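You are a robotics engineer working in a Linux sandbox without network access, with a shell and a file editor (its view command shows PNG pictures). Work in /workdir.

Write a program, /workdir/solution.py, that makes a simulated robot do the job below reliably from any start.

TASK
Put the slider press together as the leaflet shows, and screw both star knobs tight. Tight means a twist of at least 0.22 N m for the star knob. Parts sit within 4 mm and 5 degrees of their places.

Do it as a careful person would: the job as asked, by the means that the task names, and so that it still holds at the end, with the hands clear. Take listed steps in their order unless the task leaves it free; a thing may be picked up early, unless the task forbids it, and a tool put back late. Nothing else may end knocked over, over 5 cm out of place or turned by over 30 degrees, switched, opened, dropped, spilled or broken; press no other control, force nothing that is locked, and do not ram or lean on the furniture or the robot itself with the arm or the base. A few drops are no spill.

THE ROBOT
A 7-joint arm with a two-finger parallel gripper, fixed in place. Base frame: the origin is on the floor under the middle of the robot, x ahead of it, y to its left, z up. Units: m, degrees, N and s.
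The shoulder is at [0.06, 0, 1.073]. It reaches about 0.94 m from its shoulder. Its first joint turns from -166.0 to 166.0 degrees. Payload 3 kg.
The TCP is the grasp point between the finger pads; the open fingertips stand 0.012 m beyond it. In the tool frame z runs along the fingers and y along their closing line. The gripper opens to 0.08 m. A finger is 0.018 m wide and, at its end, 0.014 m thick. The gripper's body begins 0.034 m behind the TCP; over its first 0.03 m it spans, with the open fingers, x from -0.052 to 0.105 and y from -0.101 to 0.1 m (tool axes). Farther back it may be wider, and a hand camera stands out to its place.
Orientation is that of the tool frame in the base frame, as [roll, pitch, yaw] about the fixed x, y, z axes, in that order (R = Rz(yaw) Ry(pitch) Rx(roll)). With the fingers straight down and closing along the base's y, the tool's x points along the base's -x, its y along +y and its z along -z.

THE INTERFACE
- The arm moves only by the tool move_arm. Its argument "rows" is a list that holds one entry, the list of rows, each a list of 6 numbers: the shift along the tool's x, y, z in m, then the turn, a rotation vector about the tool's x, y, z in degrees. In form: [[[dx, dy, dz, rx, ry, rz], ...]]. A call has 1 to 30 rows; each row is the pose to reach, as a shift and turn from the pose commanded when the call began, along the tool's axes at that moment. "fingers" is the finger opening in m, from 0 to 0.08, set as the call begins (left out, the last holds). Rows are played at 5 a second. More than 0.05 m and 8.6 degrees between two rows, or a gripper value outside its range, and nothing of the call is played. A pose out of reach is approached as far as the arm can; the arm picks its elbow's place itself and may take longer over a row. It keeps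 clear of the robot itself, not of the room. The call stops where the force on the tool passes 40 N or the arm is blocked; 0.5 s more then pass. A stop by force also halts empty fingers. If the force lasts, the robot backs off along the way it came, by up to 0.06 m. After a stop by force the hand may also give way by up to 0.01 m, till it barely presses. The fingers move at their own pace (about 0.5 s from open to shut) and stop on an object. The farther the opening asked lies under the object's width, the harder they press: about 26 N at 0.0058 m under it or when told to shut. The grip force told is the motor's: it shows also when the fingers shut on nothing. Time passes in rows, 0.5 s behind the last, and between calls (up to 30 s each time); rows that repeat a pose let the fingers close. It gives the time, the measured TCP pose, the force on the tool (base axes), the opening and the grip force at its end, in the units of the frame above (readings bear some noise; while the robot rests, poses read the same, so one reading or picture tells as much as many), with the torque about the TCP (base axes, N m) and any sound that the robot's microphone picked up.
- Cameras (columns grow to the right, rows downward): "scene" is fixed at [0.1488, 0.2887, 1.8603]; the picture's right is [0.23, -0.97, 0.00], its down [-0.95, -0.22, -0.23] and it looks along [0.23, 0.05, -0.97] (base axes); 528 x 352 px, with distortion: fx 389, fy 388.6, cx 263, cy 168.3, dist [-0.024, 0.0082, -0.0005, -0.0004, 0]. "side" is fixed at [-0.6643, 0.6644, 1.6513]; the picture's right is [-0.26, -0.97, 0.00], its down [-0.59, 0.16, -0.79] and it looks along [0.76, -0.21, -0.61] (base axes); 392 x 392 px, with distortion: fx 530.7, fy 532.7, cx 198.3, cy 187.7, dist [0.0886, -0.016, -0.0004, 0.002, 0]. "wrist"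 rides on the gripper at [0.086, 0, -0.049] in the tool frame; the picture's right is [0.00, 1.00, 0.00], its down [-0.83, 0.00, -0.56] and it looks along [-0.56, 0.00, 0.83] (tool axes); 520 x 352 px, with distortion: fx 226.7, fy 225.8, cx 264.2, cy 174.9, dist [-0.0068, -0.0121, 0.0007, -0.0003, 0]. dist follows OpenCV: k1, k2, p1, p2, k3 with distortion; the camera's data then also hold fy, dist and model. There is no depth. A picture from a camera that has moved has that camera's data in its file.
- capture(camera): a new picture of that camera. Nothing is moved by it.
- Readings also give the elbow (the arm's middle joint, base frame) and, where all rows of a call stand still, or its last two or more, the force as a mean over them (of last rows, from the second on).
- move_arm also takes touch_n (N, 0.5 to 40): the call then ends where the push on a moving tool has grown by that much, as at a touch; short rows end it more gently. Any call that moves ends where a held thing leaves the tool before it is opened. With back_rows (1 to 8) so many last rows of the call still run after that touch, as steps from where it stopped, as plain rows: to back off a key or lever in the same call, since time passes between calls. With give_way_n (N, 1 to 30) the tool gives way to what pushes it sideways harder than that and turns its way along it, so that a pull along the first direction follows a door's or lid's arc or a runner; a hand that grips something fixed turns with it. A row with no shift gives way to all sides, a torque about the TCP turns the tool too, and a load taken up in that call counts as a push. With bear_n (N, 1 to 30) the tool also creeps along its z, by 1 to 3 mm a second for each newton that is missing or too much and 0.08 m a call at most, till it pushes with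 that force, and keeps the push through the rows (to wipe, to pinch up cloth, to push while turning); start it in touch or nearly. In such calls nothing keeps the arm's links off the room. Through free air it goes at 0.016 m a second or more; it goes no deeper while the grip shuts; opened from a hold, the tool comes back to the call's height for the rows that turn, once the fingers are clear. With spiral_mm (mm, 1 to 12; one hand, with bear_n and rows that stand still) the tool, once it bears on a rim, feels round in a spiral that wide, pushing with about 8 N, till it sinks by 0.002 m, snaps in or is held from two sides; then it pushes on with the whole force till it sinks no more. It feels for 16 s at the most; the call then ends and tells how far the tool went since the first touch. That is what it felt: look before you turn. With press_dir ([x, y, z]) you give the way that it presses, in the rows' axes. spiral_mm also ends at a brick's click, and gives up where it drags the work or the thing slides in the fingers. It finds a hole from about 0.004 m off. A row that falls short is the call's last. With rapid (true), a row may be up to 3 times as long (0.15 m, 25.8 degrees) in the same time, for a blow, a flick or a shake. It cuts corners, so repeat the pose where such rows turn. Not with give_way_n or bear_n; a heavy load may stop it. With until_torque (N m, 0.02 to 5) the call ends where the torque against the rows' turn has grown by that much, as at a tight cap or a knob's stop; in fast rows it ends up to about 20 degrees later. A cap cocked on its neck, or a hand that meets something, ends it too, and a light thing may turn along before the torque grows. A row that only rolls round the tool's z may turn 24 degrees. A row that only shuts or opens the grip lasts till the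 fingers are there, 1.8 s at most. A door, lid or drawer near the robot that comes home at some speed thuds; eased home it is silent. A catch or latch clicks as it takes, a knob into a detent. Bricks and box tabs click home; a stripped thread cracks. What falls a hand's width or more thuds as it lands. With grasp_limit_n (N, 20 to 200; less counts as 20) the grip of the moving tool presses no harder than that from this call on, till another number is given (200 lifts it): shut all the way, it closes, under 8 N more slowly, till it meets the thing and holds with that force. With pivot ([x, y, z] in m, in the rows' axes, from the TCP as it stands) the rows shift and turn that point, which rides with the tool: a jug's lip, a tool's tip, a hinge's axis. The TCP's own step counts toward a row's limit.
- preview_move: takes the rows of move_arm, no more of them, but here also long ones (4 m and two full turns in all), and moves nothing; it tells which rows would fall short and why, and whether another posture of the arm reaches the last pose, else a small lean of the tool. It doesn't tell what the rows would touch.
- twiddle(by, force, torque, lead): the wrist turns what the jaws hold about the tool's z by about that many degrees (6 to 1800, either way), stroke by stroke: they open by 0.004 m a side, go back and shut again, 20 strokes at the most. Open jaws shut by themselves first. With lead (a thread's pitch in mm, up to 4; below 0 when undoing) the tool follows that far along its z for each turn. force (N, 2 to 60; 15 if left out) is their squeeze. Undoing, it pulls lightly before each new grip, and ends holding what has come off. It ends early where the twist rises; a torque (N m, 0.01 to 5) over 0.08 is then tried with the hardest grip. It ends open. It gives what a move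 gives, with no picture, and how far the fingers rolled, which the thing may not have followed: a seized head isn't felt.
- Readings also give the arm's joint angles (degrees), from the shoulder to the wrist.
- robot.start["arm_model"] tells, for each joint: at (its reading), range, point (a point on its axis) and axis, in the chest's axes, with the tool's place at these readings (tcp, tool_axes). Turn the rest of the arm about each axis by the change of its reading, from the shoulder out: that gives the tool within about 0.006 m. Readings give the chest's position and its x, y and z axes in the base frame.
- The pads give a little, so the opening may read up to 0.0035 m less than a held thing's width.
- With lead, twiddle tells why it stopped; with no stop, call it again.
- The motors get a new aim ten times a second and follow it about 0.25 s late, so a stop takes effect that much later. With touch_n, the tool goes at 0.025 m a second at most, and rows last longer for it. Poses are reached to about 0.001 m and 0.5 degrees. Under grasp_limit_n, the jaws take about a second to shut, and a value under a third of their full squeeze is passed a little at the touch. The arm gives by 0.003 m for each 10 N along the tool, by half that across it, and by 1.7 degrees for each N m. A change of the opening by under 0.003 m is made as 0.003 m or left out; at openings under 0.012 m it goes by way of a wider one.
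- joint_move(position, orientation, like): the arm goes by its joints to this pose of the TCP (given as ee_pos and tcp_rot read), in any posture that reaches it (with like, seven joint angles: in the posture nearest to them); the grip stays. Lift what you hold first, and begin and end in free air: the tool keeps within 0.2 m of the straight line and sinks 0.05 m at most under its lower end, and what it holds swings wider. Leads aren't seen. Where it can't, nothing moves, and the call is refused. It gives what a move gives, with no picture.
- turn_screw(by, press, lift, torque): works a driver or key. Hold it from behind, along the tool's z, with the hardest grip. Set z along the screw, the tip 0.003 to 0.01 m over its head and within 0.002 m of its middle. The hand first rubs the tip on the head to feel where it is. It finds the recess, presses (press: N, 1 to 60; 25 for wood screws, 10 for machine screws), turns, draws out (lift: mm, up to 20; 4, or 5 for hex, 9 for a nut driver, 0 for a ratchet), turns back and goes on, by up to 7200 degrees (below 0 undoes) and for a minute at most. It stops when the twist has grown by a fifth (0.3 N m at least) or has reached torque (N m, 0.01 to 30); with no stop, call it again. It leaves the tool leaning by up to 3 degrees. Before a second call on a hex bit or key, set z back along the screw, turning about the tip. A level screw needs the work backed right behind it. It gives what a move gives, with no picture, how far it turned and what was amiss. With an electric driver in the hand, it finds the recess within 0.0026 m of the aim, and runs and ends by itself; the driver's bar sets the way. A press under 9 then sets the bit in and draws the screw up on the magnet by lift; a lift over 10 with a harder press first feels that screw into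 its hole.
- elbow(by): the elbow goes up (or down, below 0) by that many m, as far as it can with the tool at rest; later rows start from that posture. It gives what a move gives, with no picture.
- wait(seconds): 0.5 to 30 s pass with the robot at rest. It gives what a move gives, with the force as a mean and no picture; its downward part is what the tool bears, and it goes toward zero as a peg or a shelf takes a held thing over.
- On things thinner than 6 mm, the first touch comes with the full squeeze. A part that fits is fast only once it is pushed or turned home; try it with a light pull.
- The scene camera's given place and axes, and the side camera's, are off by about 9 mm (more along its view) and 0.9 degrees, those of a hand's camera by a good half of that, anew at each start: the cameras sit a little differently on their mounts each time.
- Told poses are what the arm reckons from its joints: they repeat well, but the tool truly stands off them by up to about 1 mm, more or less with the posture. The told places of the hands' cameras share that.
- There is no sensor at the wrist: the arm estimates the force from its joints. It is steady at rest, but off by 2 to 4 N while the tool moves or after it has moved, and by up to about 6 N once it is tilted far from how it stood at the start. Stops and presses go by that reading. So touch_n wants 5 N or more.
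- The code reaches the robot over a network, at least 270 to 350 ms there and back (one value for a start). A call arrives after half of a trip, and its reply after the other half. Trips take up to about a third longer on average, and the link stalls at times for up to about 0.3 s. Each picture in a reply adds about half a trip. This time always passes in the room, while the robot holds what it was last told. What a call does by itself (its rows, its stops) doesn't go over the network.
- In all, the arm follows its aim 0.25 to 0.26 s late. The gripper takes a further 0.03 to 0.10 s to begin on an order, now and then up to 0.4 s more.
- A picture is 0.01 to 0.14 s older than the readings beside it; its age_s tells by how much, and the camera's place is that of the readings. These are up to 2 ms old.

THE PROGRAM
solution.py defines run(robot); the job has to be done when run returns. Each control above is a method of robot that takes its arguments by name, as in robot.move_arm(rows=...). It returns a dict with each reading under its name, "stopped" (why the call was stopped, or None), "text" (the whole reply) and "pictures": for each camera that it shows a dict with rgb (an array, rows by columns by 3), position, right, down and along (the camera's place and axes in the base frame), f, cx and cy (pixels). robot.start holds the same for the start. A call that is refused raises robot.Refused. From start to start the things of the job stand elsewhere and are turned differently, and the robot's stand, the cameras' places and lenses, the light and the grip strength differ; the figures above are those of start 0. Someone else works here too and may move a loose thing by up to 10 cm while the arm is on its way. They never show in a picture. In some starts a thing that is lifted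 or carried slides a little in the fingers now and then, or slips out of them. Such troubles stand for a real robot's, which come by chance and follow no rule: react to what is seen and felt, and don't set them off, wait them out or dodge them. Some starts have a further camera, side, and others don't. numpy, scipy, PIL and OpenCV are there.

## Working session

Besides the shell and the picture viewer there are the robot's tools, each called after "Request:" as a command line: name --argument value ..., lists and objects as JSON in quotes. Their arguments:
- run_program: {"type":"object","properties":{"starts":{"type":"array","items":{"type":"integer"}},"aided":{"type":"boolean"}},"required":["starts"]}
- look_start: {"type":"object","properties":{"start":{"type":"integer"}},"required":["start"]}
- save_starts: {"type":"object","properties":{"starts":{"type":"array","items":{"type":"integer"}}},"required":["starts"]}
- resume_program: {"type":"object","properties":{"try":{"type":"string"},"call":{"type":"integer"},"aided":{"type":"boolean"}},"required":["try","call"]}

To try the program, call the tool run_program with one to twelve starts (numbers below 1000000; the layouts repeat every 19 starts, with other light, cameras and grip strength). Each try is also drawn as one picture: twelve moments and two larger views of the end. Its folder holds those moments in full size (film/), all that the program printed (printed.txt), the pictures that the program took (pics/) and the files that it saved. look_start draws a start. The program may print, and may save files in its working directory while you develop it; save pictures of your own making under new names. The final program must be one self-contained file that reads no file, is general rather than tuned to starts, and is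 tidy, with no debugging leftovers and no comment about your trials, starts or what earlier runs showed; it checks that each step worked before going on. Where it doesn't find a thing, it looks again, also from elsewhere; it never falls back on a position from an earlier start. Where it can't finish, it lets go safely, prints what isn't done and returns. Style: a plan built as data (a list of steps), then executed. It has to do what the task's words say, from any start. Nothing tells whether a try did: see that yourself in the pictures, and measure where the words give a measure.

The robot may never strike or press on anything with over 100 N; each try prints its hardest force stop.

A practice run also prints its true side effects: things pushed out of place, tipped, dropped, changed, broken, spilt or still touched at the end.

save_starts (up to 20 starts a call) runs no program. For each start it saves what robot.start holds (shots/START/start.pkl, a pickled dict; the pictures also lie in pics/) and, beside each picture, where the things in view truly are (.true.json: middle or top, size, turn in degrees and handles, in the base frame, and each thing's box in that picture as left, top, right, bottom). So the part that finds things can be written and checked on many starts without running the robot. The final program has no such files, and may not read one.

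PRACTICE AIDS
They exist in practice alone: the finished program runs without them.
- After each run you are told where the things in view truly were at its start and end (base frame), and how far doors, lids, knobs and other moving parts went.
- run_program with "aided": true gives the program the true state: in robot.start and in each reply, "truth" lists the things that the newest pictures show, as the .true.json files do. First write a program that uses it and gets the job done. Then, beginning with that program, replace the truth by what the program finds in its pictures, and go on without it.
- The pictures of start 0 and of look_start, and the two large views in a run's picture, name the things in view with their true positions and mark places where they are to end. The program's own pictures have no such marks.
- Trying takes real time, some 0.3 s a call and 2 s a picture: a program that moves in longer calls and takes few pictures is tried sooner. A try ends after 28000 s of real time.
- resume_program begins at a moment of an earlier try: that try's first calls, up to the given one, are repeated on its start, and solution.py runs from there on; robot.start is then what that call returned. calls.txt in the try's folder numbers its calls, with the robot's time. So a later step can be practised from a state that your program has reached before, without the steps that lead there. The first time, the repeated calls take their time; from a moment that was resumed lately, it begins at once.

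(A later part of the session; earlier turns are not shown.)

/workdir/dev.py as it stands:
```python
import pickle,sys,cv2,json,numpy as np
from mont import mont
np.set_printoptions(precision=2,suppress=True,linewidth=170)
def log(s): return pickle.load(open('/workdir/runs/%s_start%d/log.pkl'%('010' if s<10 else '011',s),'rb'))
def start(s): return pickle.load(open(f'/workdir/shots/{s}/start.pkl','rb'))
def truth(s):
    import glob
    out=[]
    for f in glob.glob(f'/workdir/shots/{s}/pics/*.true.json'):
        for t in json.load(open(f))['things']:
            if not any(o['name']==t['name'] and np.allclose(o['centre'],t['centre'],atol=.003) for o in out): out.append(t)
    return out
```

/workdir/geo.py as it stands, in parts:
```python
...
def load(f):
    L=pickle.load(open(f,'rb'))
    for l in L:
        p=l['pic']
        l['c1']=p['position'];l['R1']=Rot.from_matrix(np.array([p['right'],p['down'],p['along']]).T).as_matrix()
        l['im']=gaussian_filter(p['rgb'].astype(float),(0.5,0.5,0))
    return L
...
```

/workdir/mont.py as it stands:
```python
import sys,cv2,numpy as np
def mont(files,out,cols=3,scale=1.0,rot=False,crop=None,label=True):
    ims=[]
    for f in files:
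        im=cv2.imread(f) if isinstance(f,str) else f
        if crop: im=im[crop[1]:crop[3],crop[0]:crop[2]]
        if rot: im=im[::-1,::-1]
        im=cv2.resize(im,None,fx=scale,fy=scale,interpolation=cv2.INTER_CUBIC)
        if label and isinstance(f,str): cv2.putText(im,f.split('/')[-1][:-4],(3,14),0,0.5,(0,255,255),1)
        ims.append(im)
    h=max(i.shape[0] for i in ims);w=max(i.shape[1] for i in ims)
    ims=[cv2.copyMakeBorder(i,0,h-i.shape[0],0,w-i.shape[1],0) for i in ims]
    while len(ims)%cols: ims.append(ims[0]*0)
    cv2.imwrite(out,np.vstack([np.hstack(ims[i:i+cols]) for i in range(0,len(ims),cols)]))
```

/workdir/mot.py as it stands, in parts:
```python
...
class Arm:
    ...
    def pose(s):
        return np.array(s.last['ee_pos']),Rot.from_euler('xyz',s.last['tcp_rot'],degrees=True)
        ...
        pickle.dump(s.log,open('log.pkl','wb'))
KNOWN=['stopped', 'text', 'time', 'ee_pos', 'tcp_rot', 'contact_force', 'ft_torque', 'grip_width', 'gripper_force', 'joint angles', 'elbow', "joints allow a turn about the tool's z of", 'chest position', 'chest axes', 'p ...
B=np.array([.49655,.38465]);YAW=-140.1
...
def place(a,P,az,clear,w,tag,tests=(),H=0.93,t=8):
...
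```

View /workdir/v/a.png

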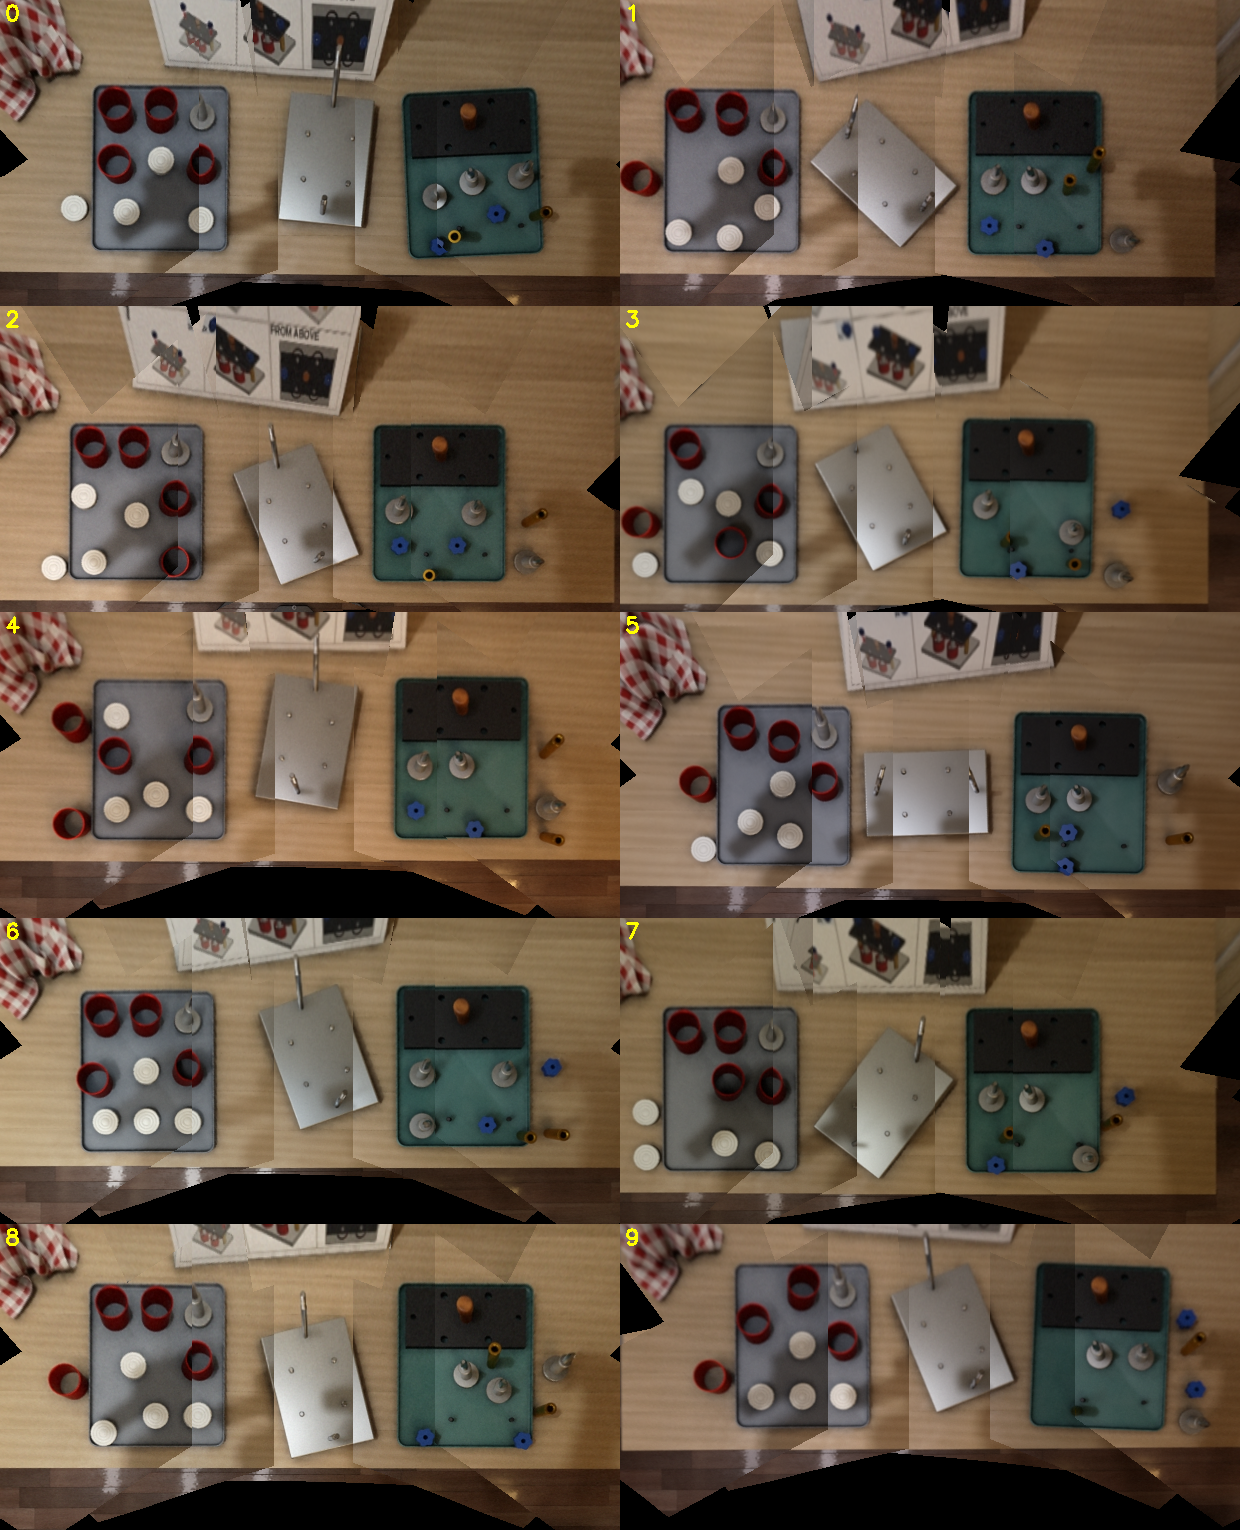

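View /workdir/v/b.png

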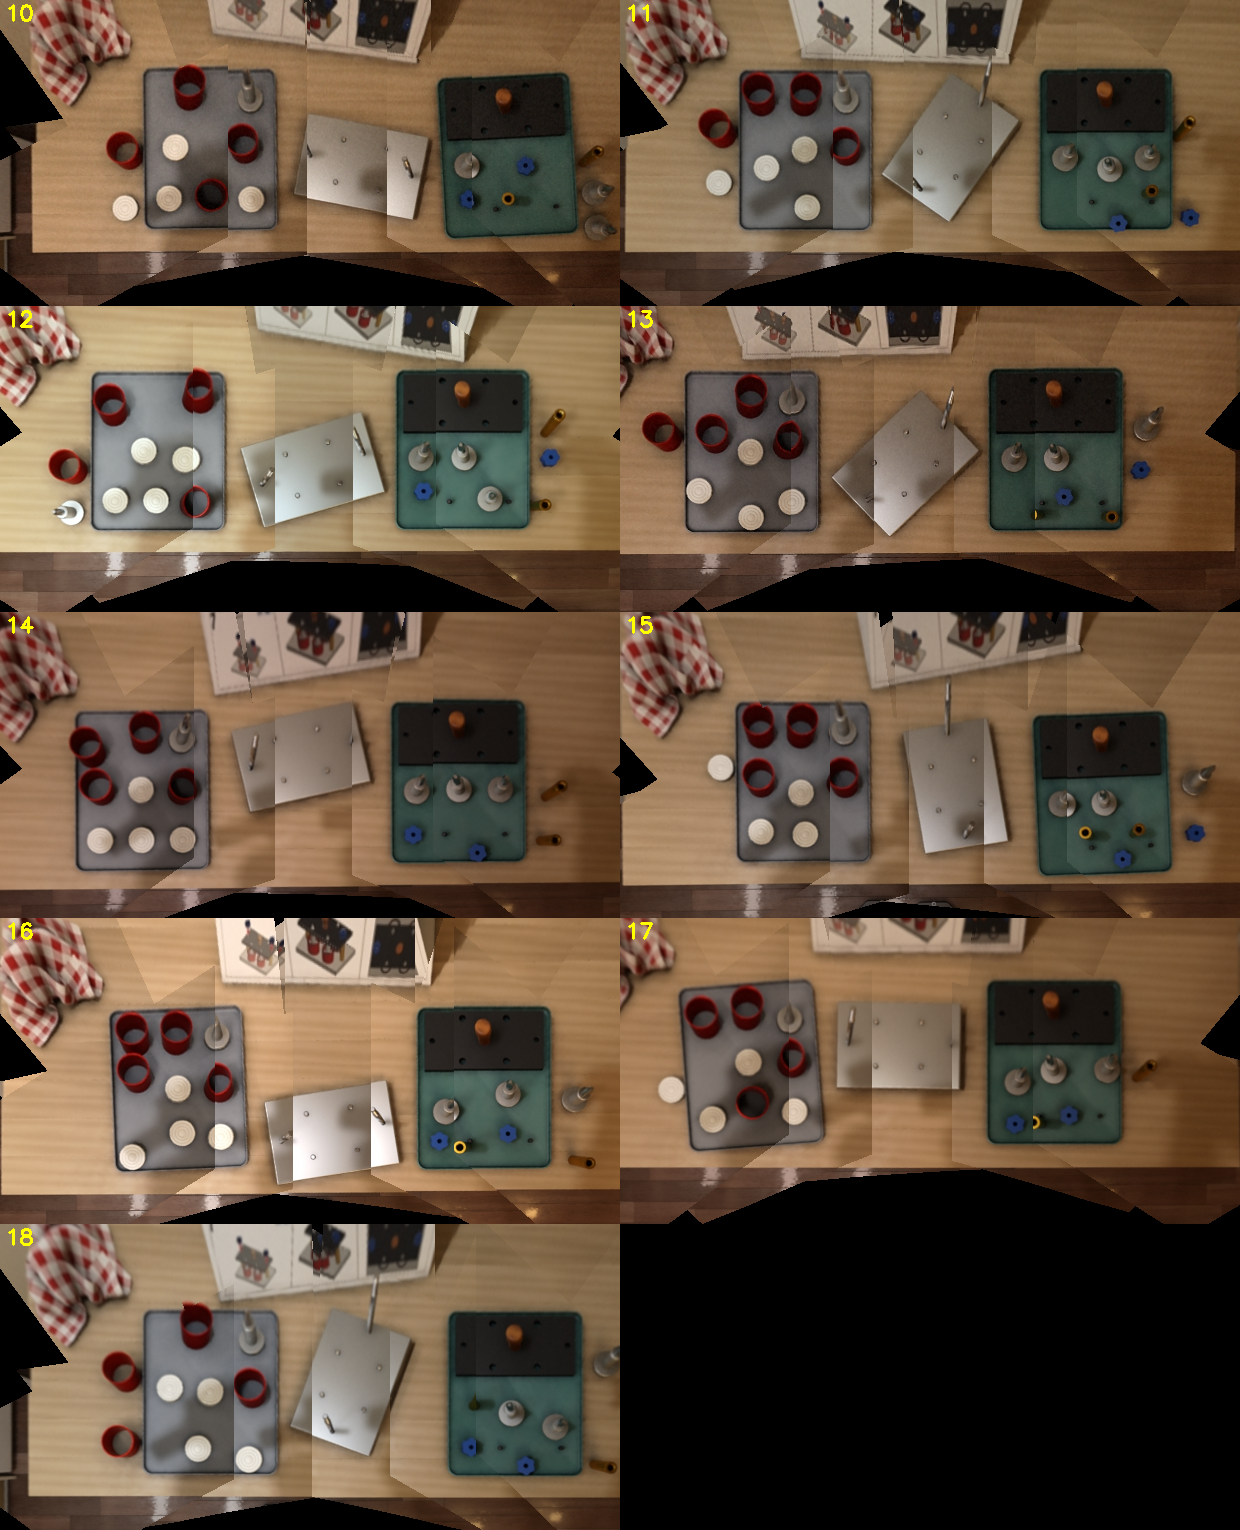

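```bash
cd /workdir; mkdir -p src; cat > src/a_model.py <<'E'
"""Assembles the slider press: finds the parts with the hand camera, seats them by touch, screws the knobs tight."""
from dataclasses import dataclass, field

import cv2
import numpy as np
from scipy.spatial.transform import Rotation

MM = 0.001
UP = np.array([0.0, 0.0, 1.0])
SHOULDER = np.array([0.06, 0.0, 1.073])
TABLE = 0.740
TRAY_FLOOR = 4 * MM


def turn(axis, degrees):
    return Rotation.from_euler(axis, degrees, degrees=True).as_matrix()


def heading(vector):
    return np.degrees(np.arctan2(vector[1], vector[0]))


def toward(degrees):
    return turn("z", degrees)[:, 0]


@dataclass
class Pose:
    p: np.ndarray
    R: np.ndarray = field(default_factory=lambda: np.eye(3))

    def __matmul__(self, other):
        return Pose(self.outer(other.p), self.R @ other.R)

    def inverse(self):
        return Pose(-self.p @ self.R, self.R.T)

    def outer(self, points):
        return points @ self.R.T + self.p

    def inner(self, points):
        return (points - self.p) @ self.R

    def moved(self, shift, spin=(0, 0, 0)):
        return Pose(self.p + shift, Rotation.from_rotvec(spin).as_matrix() @ self.R)

    @property
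    def yaw(self):
        return heading(self.R[:, 0])


def upright(x, y, z, yaw=0.0):
    return Pose(np.array([x, y, z], float), turn("z", yaw))


class Round:
    """An upright cylinder in a thing's own frame (sizes in mm)."""

    def __init__(self, radius, low, high, x=0, y=0, edges="top side foot", bevel=0.5, lobes=0):
        self.radius, self.low, self.high, self.bevel, self.lobes = (v * MM for v in (radius, low, high, bevel, lobes))
        self.middle = np.array([x, y, 0]) * MM
        self.edges = edges

    def rim(self, radius, z):
        angle = np.linspace(0, 2 * np.pi, int(12 + radius / MM * (2 if self.lobes else 1.2)), endpoint=False)
        out = np.c_[np.cos(angle), np.sin(angle), 0 * angle]
        along = np.cross(UP, out)
        reach = radius + self.lobes * np.cos(6 * angle)[:, None]
        slope = -6 * self.lobes * np.sin(6 * angle)[:, None] / reach
        return self.middle + reach * out + z * UP, along + slope * out, out

    def outline(self, eye):
        if "top" in self.edges:
            yield self.rim(self.radius - self.bevel, self.high - self.bevel / 2)
        if "foot" in self.edges:
            yield self.rim(self.radius, self.low + self.bevel / 2)
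        if "side" in self.edges:
            sight = (eye - self.middle)[:2]
            spread = np.degrees(np.arccos(min(1.0, self.radius / np.linalg.norm(sight))))
            heights = np.arange(self.low + 3 * MM, self.high - 2 * MM, 4 * MM)[:, None]
            for sign in (-1, 1):
                out = toward(heading(sight) + sign * spread) + 0 * heights
                yield self.middle + self.radius * out + heights * UP, UP + 0 * out, out

    def distance(self, points):
        side = np.linalg.norm((points - self.middle)[..., :2], axis=-1) - self.radius - self.lobes
        return corner_distance(np.stack([side, np.maximum(self.low - points[..., 2], points[..., 2] - self.high)], -1))

    def hides(self, points, eye):
        start, ray = points - self.middle, eye - points
        a = (ray[:, :2] ** 2).sum(1) + 1e-12
        b = (ray * start)[:, :2].sum(1)
        root = np.sqrt(np.maximum(b * b - a * ((start[:, :2] ** 2).sum(1) - (self.radius - self.lobes) ** 2), 0))
        first, last = slab(points[:, 2], ray[:, 2], self.low, self.high)
        return np.maximum(np.maximum(first, (-b - root) / a), 0) < np.minimum(np.minimum(last, (-b + root) / a), 1)


class Bore(Round):
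    """The mouth of a hole: an edge with no body."""

    def __init__(self, radius, z, x=0, y=0):
        super().__init__(radius, z, z, x, y, "top", 0)


class Block:
    """A box in a thing's own frame (spans in mm)."""

    def __init__(self, x, y, z, edges="top", bevel=0.0):
        self.low, self.high = np.array([x, y, z], float).T * MM
        self.edges, self.bevel = edges, bevel * MM

    def outline(self, eye):
        if "top" not in self.edges:
            return
        middle, half = (self.low + self.high) / 2, (self.high - self.low) / 2 - self.bevel
        for k in (0, 1):
            along, out = np.eye(3)[k], np.eye(3)[1 - k]
            steps = np.linspace(-0.92, 0.92, int(half[k] / (3 * MM)))[:, None] * half[k]
            for sign in (-1, 1):
                points = middle + steps * along + sign * half[1 - k] * out + half[2] * UP
                yield points, along + 0 * points, sign * out + 0 * points

    def distance(self, points):
        return corner_distance(np.maximum(self.low - points, points - self.high))

    def hides(self, points, eye):
        first, last = slab(points, eye - points, self.low, self.high)
        return np.maximum(first.max(1), 0) < np.minimum(last.min(1), 1)


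def slab(start, ray, low, high):
    ray = np.where(abs(ray) < 1e-9, 1e-9, ray)
    a, b = (low - start) / ray, (high - start) / ray
    return np.minimum(a, b), np.maximum(a, b)


def corner_distance(gaps):
    return np.linalg.norm(np.maximum(gaps, 0), axis=-1) + np.minimum(gaps.max(-1), 0)


@dataclass(eq=False)
class Kind:
    name: str
    colour: str
    solids: list


PEGS = [(44, 43), (44, -43), (-44, 43), (-44, -43)]
POSTS = [(103.5, 0), (-103.5, 0)]

BASE = Kind("base", "steel", [Block((-125, 125), (-85, 85), (0, 18), bevel=1.2)]
            + [Round(5, 18, 24, x, y, "top foot", 1) for x, y in PEGS]
            + [Round(5, 18, 84, x, y, "side") for x, y in POSTS]
            + [Round(4, 84, 107, x, y, "top side") for x, y in POSTS])
DISC = Kind("floor disc", "white", [Round(26, 0, 12, bevel=0.7)])
RING = Kind("ring", "red", [Round(30, 0, 38)])
PUNCH = Kind("punch", "steel", [Round(26, 0, 9), Round(12, 9, 45, edges="top side"), Round(6, 45, 65, edges="side")])
SLEEVE = Kind("sleeve", "brass", [Round(10.5, 0, 62), Bore(6, 62)])
PLATE = Kind("pressure plate", "black", [Block((-119, 119), (-58, 58), (0, 10), bevel=0.5), Round(12, 10, 29, edges="side"), Round(14.5, 29, 46, edges="top side", bevel=1.5)]
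             + [Bore(7.2, 10, x, y) for x, y in PEGS] + [Bore(5.9, 10, x, y) for x, y in POSTS])
KNOB = Kind("star knob", "blue", [Round(16.3, 8, 22, edges="top foot", lobes=1.4), Round(10, 0, 8, edges=""), Bore(4.3, 22)])


@dataclass(eq=False)
class Thing:
    kind: Kind
    pose: Pose

    @property
    def bodies(self):
        return [solid for solid in self.kind.solids if not isinstance(solid, Bore)]

    def hides(self, points, eye):
        points, eye = self.pose.inner(points), self.pose.inner(eye)
        return np.any([solid.hides(points, eye) for solid in self.bodies], 0)

    def distance(self, points):
        points = self.pose.inner(points)
        return np.min([solid.distance(points) for solid in self.bodies], 0)

    def outline(self, view, others=()):
        """The edge points that the view can see, with the image normal of each."""
        eye = view.camera.p
        pieces = [piece for solid in self.kind.solids for piece in solid.outline(self.pose.inner(eye))]
        points, along, out = (np.vstack(column) @ self.pose.R.T for column in zip(*pieces))
        points = points + self.pose.p
        lifted = points + 0.7 * MM * (out + 1.2 * self.pose.R[:, 2])
        seen = view.shows(points)
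        for thing in {self, *others}:
            seen &= ~thing.hides(lifted, eye)
        points, along = points[seen], along[seen]
        tangent = view.project(points + 0.1 * MM * along) - view.project(points)
        return points, tangent[:, ::-1] * [1, -1] / np.linalg.norm(tangent, axis=1, keepdims=True)


def fingers(tool, opening):
    half = opening / MM / 2
    solids = []
    for sign in (-1, 1):
        solids.append(Block((-11, 11), sorted((sign * (half - 0.5), sign * (half + 17))), (-14, 14)))
        solids.append(Block((-12, 12), sorted((sign * (half + 1), sign * (half + 30))), (-45, -4)))
        solids.append(Block((-12, 12), sorted((sign * (half + 1), sign * (half + 60))), (-45, -16)))
    return Thing(Kind("fingers", "", solids), tool)
E
cat > src/b_view.py <<'E'


def sample(image, uv):
    flat = uv.reshape(-1, 2).astype(np.float32)
    padded = np.zeros((max(1, -(-len(flat) // 1024)) * 1024, 2), np.float32)
    padded[:len(flat)] = flat
    values = cv2.remap(image, padded.reshape(-1, 1024, 2), None, cv2.INTER_LINEAR, borderMode=cv2.BORDER_REPLICATE)
    return values.reshape(len(padded), -1)[:len(flat)].reshape(uv.shape[:-1] + image.shape[2:])


class View:
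    """One picture of the hand camera. The mount is the shared correction of the camera's told place."""

    def __init__(self, picture, tool, opening, mount):
        axes = np.array([picture["right"], picture["down"], picture["along"]], float).T
        self.told = Pose(np.array(picture["position"], float), Rotation.from_matrix(axes).as_matrix())
        self.tool, self.mount = tool, mount
        self.focal = np.array([picture["f"], picture.get("fy", picture["f"])], float)
        self.centre = np.array([picture["cx"], picture["cy"]], float)
        self.lens = list(picture.get("dist", [0, 0, 0, 0]))[:4]
        self.fingers = fingers(tool, opening)
        self.rgb = np.asarray(picture["rgb"], np.float32)
        self.size = np.array(self.rgb.shape[1::-1])
        tone = np.log(cv2.GaussianBlur(self.rgb, (0, 0), 0.7) + 25)
        self.slopes = [cv2.Sobel(tone, cv2.CV_32F, dx, 1 - dx, scale=1 / 8) for dx in (1, 0)]

    @property
    def camera(self):
        return self.told @ self.mount

    def project(self, points):
        q = self.camera.inner(points)
        x, y = np.moveaxis(np.clip(q[..., :2] / np.maximum(q[..., 2:], MM), -1.5, 1.5), -1, 0)
        k1, k2, p1, p2 = self.lens
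        r2 = x * x + y * y
        radial = 1 + r2 * (k1 + k2 * r2)
        return self.centre + self.focal * np.stack([x * radial + 2 * p1 * x * y + p2 * (r2 + 2 * x * x),
                                                    y * radial + 2 * p2 * x * y + p1 * (r2 + 2 * y * y)], -1)

    def shows(self, points):
        uv = self.project(points)
        seen = ((uv > 3) & (uv < self.size - 4)).all(-1)
        seen[seen] = ~self.fingers.hides(points[seen], self.camera.p)
        return seen

    def contrast(self, uv, normals):
        """How strong an edge with these normals is at these pixels."""
        gx, gy = (sample(slope, uv) for slope in self.slopes)
        nx, ny = normals[..., :1], normals[..., 1:]
        across = np.linalg.norm(gx * nx + gy * ny, axis=-1)
        return np.maximum(across - np.linalg.norm(gx * ny - gy * nx, axis=-1), 0)

    def edge_offsets(self, uv, normals, reach):
        """Distance in pixels along each normal to the best edge nearby, and that edge's strength."""
        steps = np.arange(-reach - 0.5, reach + 0.75, 0.5)
        line = uv[:, None] + steps[:, None] * normals[:, None]
        gx, gy = (sample(slope, line) for slope in self.slopes)
        profile = np.linalg.norm(gx * normals[:, None, :1] + gy * normals[:, None, 1:], axis=-1)
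        before, here, after = profile[:, :-2], profile[:, 1:-1], profile[:, 2:]
        peaks = here * (here >= before) * (here > after)
        rows, best = np.arange(len(uv)), (peaks * np.exp(-(steps[1:-1] / reach) ** 2)).argmax(1)
        bend = np.minimum(before - 2 * here + after, -1e-6)[rows, best]
        offsets = steps[1:-1][best] + np.clip(0.25 * (before - after)[rows, best] / bend, -0.5, 0.5)
        found = self.contrast(uv + offsets[:, None] * normals, normals)
        return offsets, strength(found) * (peaks[rows, best] > 0)


def strength(contrast):
    return contrast ** 2 / (contrast ** 2 + 0.04 ** 2)


FLAT = np.array([1, 1, 0, 0, 0, 1])


def refine(things, views, others=(), slack=FLAT * [0.02, 0.02, 0, 0, 0, 0.2], mount_slack=0, reaches=(3, 2, 1.5, 1.5, 1.5)):
    """Moves the things (and the camera mount, if it has slack) until their outlines lie on the pictures' edges.

    Slack is the prior spread of each shift and spin; zero holds it fixed. Returns the remaining spread.
    """
    mount = views[0].mount
    spread = np.r_[np.broadcast_to(slack, (len(things), 6)).ravel(), mount_slack * np.ones(6)]
    total = np.zeros(len(spread))
    for reach in reaches:
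        matrix, vector = np.eye(len(spread)), -total
        for view in views:
            camera = view.camera
            for k, thing in enumerate(things):
                points, normals = thing.outline(view, [*things, *others])
                if not len(points):
                    continue
                offsets, weights = view.edge_offsets(view.project(points), normals, reach)
                weights = weights / (1 + (offsets / (0.3 * reach)) ** 2) / 0.7 ** 2
                q = camera.inner(points)
                pull = normals * view.focal / q[:, 2:]
                pull = np.c_[pull, -(pull * q[:, :2]).sum(1) / q[:, 2]]
                push = pull @ camera.R.T
                index = np.r_[6 * k:6 * k + 6, -6:0]
                rows = np.c_[push, np.cross(points - thing.pose.p, push), -pull, np.cross(pull, q)] * spread[index]
                matrix[np.ix_(index, index)] += rows.T @ (rows * weights[:, None])
                vector[index] += rows.T @ (offsets * weights)
        step = np.linalg.solve(matrix, vector)
        total += step
        *changes, last = (step * spread).reshape(-1, 6)
        for thing, change in zip(things, changes):
            thing.pose = thing.pose.moved(change[:3], change[3:])
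        corrected = mount @ Pose(np.zeros(3)).moved(last[:3], last[3:])
        mount.p, mount.R = corrected.p, corrected.R
    return (np.sqrt(np.diag(np.linalg.inv(matrix))) * spread).reshape(-1, 6)
E
cat > build.sh <<'E'
#!/bin/sh
cd /workdir; cat src/[a-z]_*.py > sol.py
E
chmod +x build.sh; ./build.sh
cat >> dev.py <<'E'
import sol as S
from sol import *
KINDS={'press base':BASE,'floor disc':DISC,'mould ring':RING,'patty punch':PUNCH,'spacer sleeve':SLEEVE,'pressure plate':PLATE}
def tool(l): return Pose(np.array(l['ee']),turn('xyz',l['rot']))
def views(L,mount=None):
    mount=mount or Pose(np.zeros(3));return [View(l['pic'],tool(l),l['w'],mount) for l in L]
def true_things(s): return [Thing(KINDS[t['name']],upright(*t['centre'][:2],t['foot_top_z'][0],t['yaw'])) for t in truth(s) if t['name'] in KINDS]
def mvec(m): return np.r_[m.p*1000,np.degrees(Rotation.from_matrix(m.R).as_rotvec())]
def draw(v,things,sc=3,box=None,gain=1.3,rot=True):
    im=cv2.resize((255*(v.rgb[...,::-1]/255)**(1/gain)).astype(np.uint8),None,fx=sc,fy=sc,interpolation=cv2.INTER_CUBIC)
    for t in things:
        P,n=t.outline(v,things)
        for u in v.project(P): cv2.circle(im,tuple(int(x) for x in ((u+.5)*sc-.5)*16),14,(0,255,0),-1,cv2.LINE_AA,4)
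    if box is not None:
        c,h=box;u=(v.project(np.array(c))*sc).astype(int);h*=sc
        im=cv2.copyMakeBorder(im,2000,2000,2000,2000,0);u=np.clip(u,-1000,3000)+2000;im=im[u[1]-h:u[1]+h,u[0]-h:u[0]+h]
    return im[::-1,::-1].copy() if rot else im
E
cat > /tmp/c1.py <<'E'
import sys,time;sys.path.insert(0,'/workdir')
from dev import *
M={}
for s in range(19):
    V=views(log(s));T=true_things(s);t0=time.time()
    b=[t for t in T if t.kind is BASE];P0=[t.pose for t in T];b0=b[0].pose
    ms=np.array([.006]*3+[.012]*3)
    refine(b,V[1:4]+V[5:],mount_slack=ms,reaches=(14,12,10,8,6,4,3,2,2))
    m1=mvec(V[0].mount);e1=(b[0].pose.p-b0.p)*1000
    refine(T,V,mount_slack=ms,reaches=(3,2,1.5,1.5))
    E=np.array([t.pose.p-p.p for t,p in zip(T,P0)])[:,:2]*1000
    print(s,m1,mvec(V[0].mount)-m1,'base',e1[:2],(b[0].pose.p-b0.p)[:2]*1000,'%.2f'%(b[0].pose.yaw-b0.yaw),'mean',E.mean(0),'sd',E.std(0),'max %.1f'%abs(E).max(),'%.1fs'%(time.time()-t0))
    M[s]=(V[0].mount.p,V[0].mount.R,[(t.kind.name,t.pose.p,t.pose.R) for t in T])
    if s==5: mont([draw(V[i],T,2) for i in (1,3,5,7)],'v/a.png',2,.8)
pickle.dump(M,open('cal.pkl','wb'))
E
python3 /tmp/c1.py
```

```text
0 [ 2.42 -1.92  6.04 -0.03  0.38 -0.36] [ 0.12 -0.09  0.64  0.09 -0.03 -0.04] base [-1.08  0.3 ] [-1.47  0.29] -0.11 mean [-0.47  0.27] sd [0.48 0.26] max 1.5 1.6s
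1 [ 3.15  1.29  3.84 -0.26  0.24 -0.05] [ 0.57  0.36  0.64  0.16 -0.08 -0.24] base [-0.81 -1.34] [-1.36 -1.14] 0.30 mean [-0.79 -0.45] sd [0.72 0.37] max 2.2 1.6s
2 [ 0.01 -0.27 -9.81 -0.3   0.14 -0.03] [ 0.46  0.4  -0.86  0.04 -0.09 -0.08] base [ 0.81 -2.39] [ 0.69 -2.41] 0.04 mean [ 0.86 -1.33] sd [0.85 0.95] max 3.0 1.6s
3 [-3.71  4.4  -2.92 -0.2   0.24 -0.04] [ 0.79  0.87 -0.77  0.12 -0.15 -0.07] base [0.47 0.78] [0.24 0.79] 0.42 mean [0.38 0.3 ] sd [0.53 0.52] max 1.2 1.6s
4 [-1.95  1.84  0.32 -0.4   0.04 -0.55] [ 0.55  0.76 -0.89  0.09 -0.12 -0.05] base [0.56 0.84] [0.45 0.76] -0.29 mean [0.97 0.64] sd [0.87 0.57] max 2.9 1.6s
5 [ 2.12  2.72  1.37 -0.67  0.22  0.14] [ 0.09 -0.06 -0.77 -0.02 -0.02 -0.11] base [ 1.57 -2.72] [ 1.42 -2.55] 0.10 mean [ 1.22 -2.27] sd [0.59 0.88] max 3.5 1.6s
6 [ 0.74  3.35  0.89 -0.1   0.43  0.39] [ 0.38  0.97 -0.6   0.14 -0.08 -0.05] base [-0.18  0.14] [-0.36  0.2 ] -0.33 mean [-0.04  0.68] sd [0.44 0.51] max 2.2 1.5s
7 [-1.7   2.43  6.48 -0.03  0.54  0.32] [ 0.14  0.86 -0.28  0.17 -0.05 -0.01] base [-1.02  0.44] [-1.19  0.48] 0.24 mean [-0.56 -0.02] sd [0.79 0.57] max 1.5 1.6s
8 [ 3.13 -5.32 -2.28  0.44 -0.25 -0.26] [ 0.44  0.69 -0.66  0.16 -0.1  -0.08] base [-0.47  0.13] [-0.76  0.11] -0.30 mean [-0.4   0.24] sd [0.54 0.42] max 1.3 1.6s
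9 [-3.95  2.12  2.47  0.04  0.23  0.62] [ 0.65 -0.43  1.11  0.   -0.18 -0.2 ] base [-1.21 -0.14] [-1.49  0.05] -0.11 mean [-0.17  0.23] sd [0.78 0.44] max 1.5 1.6s
10 [ 0.11  3.95  2.25 -0.24  0.26  0.75] [ 0.52 -0.67  0.43 -0.18 -0.1   0.11] base [-1.29  0.85] [-1.56  1.16] 0.53 mean [-0.95  0.26] sd [0.53 0.58] max 1.8 1.6s
11 [ 0.85  4.07  1.11 -0.49 -0.14 -0.05] [ 0.89  0.85 -0.08  0.2  -0.16 -0.02] base [-1.04 -1.06] [-1.51 -1.07] -0.19 mean [-0.99 -1.24] sd [0.57 0.53] max 2.1 1.6s
12 [-3.2  -2.36 -6.45  0.02  0.13  0.07] [ 0.84 -0.72 -0.21 -0.18 -0.21 -0.2 ] base [ 0.54 -1.15] [ 0.48 -0.91] -0.30 mean [ 0.81 -0.38] sd [0.59 0.48] max 1.8 1.6s
13 [-1.47  3.49 -1.17  0.5  -0.35  0.05] [ 0.25  0.   -0.82 -0.03 -0.08 -0.14] base [-0.03  1.8 ] [-0.15  1.76] -0.20 mean [0.1  1.83] sd [0.52 0.38] max 2.6 1.6s
14 [-4.77  0.73 -4.7  -0.19 -0.61 -0.59] [ 0.28 -0.44  2.34 -0.09 -0.15  0.2 ] base [-0.45 -1.21] [-0.8  -1.04] 0.45 mean [-0.36 -0.55] sd [0.77 0.65] max 1.8 1.6s
15 [ 3.57 -0.26 -3.82  0.31 -0.54  0.33] [ 0.49  0.6  -0.86  0.09 -0.12 -0.09] base [-0.54 -1.28] [-0.65 -1.28] 0.20 mean [-0.28 -0.26] sd [0.51 0.72] max 1.4 1.6s
16 [-6.41  1.6  -2.29 -0.13 -0.01  0.09] [ 0.25  0.32  1.74  0.12 -0.14 -0.1 ] base [-0.84 -1.94] [-0.93 -1.58] 0.06 mean [-1.02 -1.02] sd [0.82 0.58] max 2.4 1.5s
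17 [-2.95 -0.65  3.44 -0.09  0.39  0.01] [ 0.75 -0.43  0.72 -0.08 -0.13  0.08] base [-1.73  1.09] [-2.04  1.21] 0.44 mean [-0.46  0.74] sd [0.99 0.56] max 2.0 1.6s
18 [ 2.19 -1.92  3.78 -0.05  0.1   0.06] [ 0.16  0.27 -0.11  0.09 -0.03  0.01] base [ 1.35 -0.38] [ 1.2  -0.36] -0.35 mean [ 1.22 -0.43] sd [0.69 0.47] max 2.3 1.5s
```

```bash
cd /workdir; cat > /tmp/c2.py <<'E'
import sys,time;sys.path.insert(0,'/workdir')
from dev import *
M=pickle.load(open('cal.pkl','rb'))
for s in range(19):
    V=views(log(s));T=true_things(s)
    E=np.array([m[1]-t.pose.p for t,m in zip(T,M[s][2])])*1000
    d=np.array([v.told.p-v.tool.outer(np.array([.086,0,-.0492])) for v in V])*1000
    r=np.array([np.degrees(Rotation.from_matrix(v.tool.R.T@v.told.R).as_rotvec()) for v in V])
    print(s,'mean err',E.mean(0)[:2],'told offset',d.mean(0),'sd',d.std(0),'rot',r.mean(0),r.std(0), 'diff',E.mean(0)[:2]-d.mean(0)[:2])
E
python3 /tmp/c2.py
```

```text
0 mean err [-0.47  0.27] told offset [-0.76  0.82  0.15] sd [0.34 0.12 0.33] rot [-26.81 -26.76  87.11] [0.09 0.06 0.12] diff [ 0.3  -0.55]
1 mean err [-0.79 -0.45] told offset [-0.44 -1.16  0.03] sd [0.23 0.17 0.18] rot [-26.82 -26.8   87.13] [0.05 0.08 0.1 ] diff [-0.35  0.71]
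2 mean err [ 0.86 -1.33] told offset [ 0.48 -0.72 -0.01] sd [0.28 0.17 0.1 ] rot [-26.82 -26.79  87.14] [0.06 0.08 0.09] diff [ 0.37 -0.61]
3 mean err [0.38 0.3 ] told offset [ 1.13  0.52 -0.02] sd [0.17 0.17 0.15] rot [-26.78 -26.76  87.15] [0.07 0.06 0.08] diff [-0.75 -0.22]
4 mean err [0.97 0.64] told offset [ 1.36 -0.19  0.15] sd [0.38 0.26 0.16] rot [-26.81 -26.81  87.18] [0.08 0.04 0.12] diff [-0.39  0.84]
5 mean err [ 1.22 -2.27] told offset [-0.17 -1.18  0.09] sd [0.24 0.29 0.1 ] rot [-26.74 -26.82  87.1 ] [0.04 0.09 0.11] diff [ 1.39 -1.09]
6 mean err [-0.04  0.68] told offset [-0.3   0.8   0.07] sd [0.25 0.19 0.25] rot [-26.76 -26.84  87.08] [0.07 0.06 0.13] diff [ 0.26 -0.12]
7 mean err [-0.56 -0.02] told offset [-1.11 -0.03  0.02] sd [0.21 0.14 0.19] rot [-26.77 -26.85  87.14] [0.04 0.04 0.1 ] diff [0.55 0.  ]
8 mean err [-0.4   0.24] told offset [-1.04  0.68  0.08] sd [0.2  0.22 0.25] rot [-26.77 -26.81  87.05] [0.04 0.07 0.09] diff [ 0.64 -0.43]
9 mean err [-0.17  0.23] told offset [-1.29  0.2  -0.01] sd [0.3  0.27 0.19] rot [-26.78 -26.86  87.11] [0.13 0.08 0.12] diff [1.11 0.03]
10 mean err [-0.95  0.26] told offset [-0.6   1.07  0.25] sd [0.33 0.09 0.31] rot [-26.72 -26.79  87.06] [0.06 0.12 0.08] diff [-0.35 -0.81]
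11 mean err [-0.99 -1.24] told offset [-0.67 -0.35 -0.07] sd [0.26 0.2  0.16] rot [-26.71 -26.78  87.1 ] [0.15 0.12 0.08] diff [-0.32 -0.89]
12 mean err [ 0.81 -0.38] told offset [ 1.09 -0.32 -0.04] sd [0.19 0.27 0.22] rot [-26.81 -26.79  87.17] [0.04 0.07 0.11] diff [-0.29 -0.06]
13 mean err [0.1  1.83] told offset [-0.6   1.07  0.02] sd [0.24 0.19 0.28] rot [-26.8  -26.82  87.09] [0.06 0.07 0.09] diff [0.71 0.77]
14 mean err [-0.36 -0.55] told offset [-0.88 -0.16 -0.01] sd [0.21 0.16 0.28] rot [-26.75 -26.82  87.04] [0.09 0.08 0.08] diff [ 0.51 -0.39]
15 mean err [-0.28 -0.26] told offset [-0.29 -1.06  0.08] sd [0.26 0.28 0.15] rot [-26.8  -26.81  87.09] [0.04 0.05 0.09] diff [0.02 0.81]
16 mean err [-1.02 -1.02] told offset [-0.74 -0.94 -0.02] sd [0.15 0.22 0.13] rot [-26.81 -26.79  87.09] [0.03 0.06 0.13] diff [-0.27 -0.08]
17 mean err [-0.46  0.74] told offset [-0.79  0.43 -0.15] sd [0.37 0.16 0.19] rot [-26.83 -26.79  87.15] [0.06 0.06 0.14] diff [0.33 0.31]
18 mean err [ 1.22 -0.43] told offset [ 1.15 -0.32  0.04] sd [0.23 0.22 0.17] rot [-26.82 -26.87  87.06] [0.08 0.05 0.1 ] diff [ 0.06 -0.11]
```

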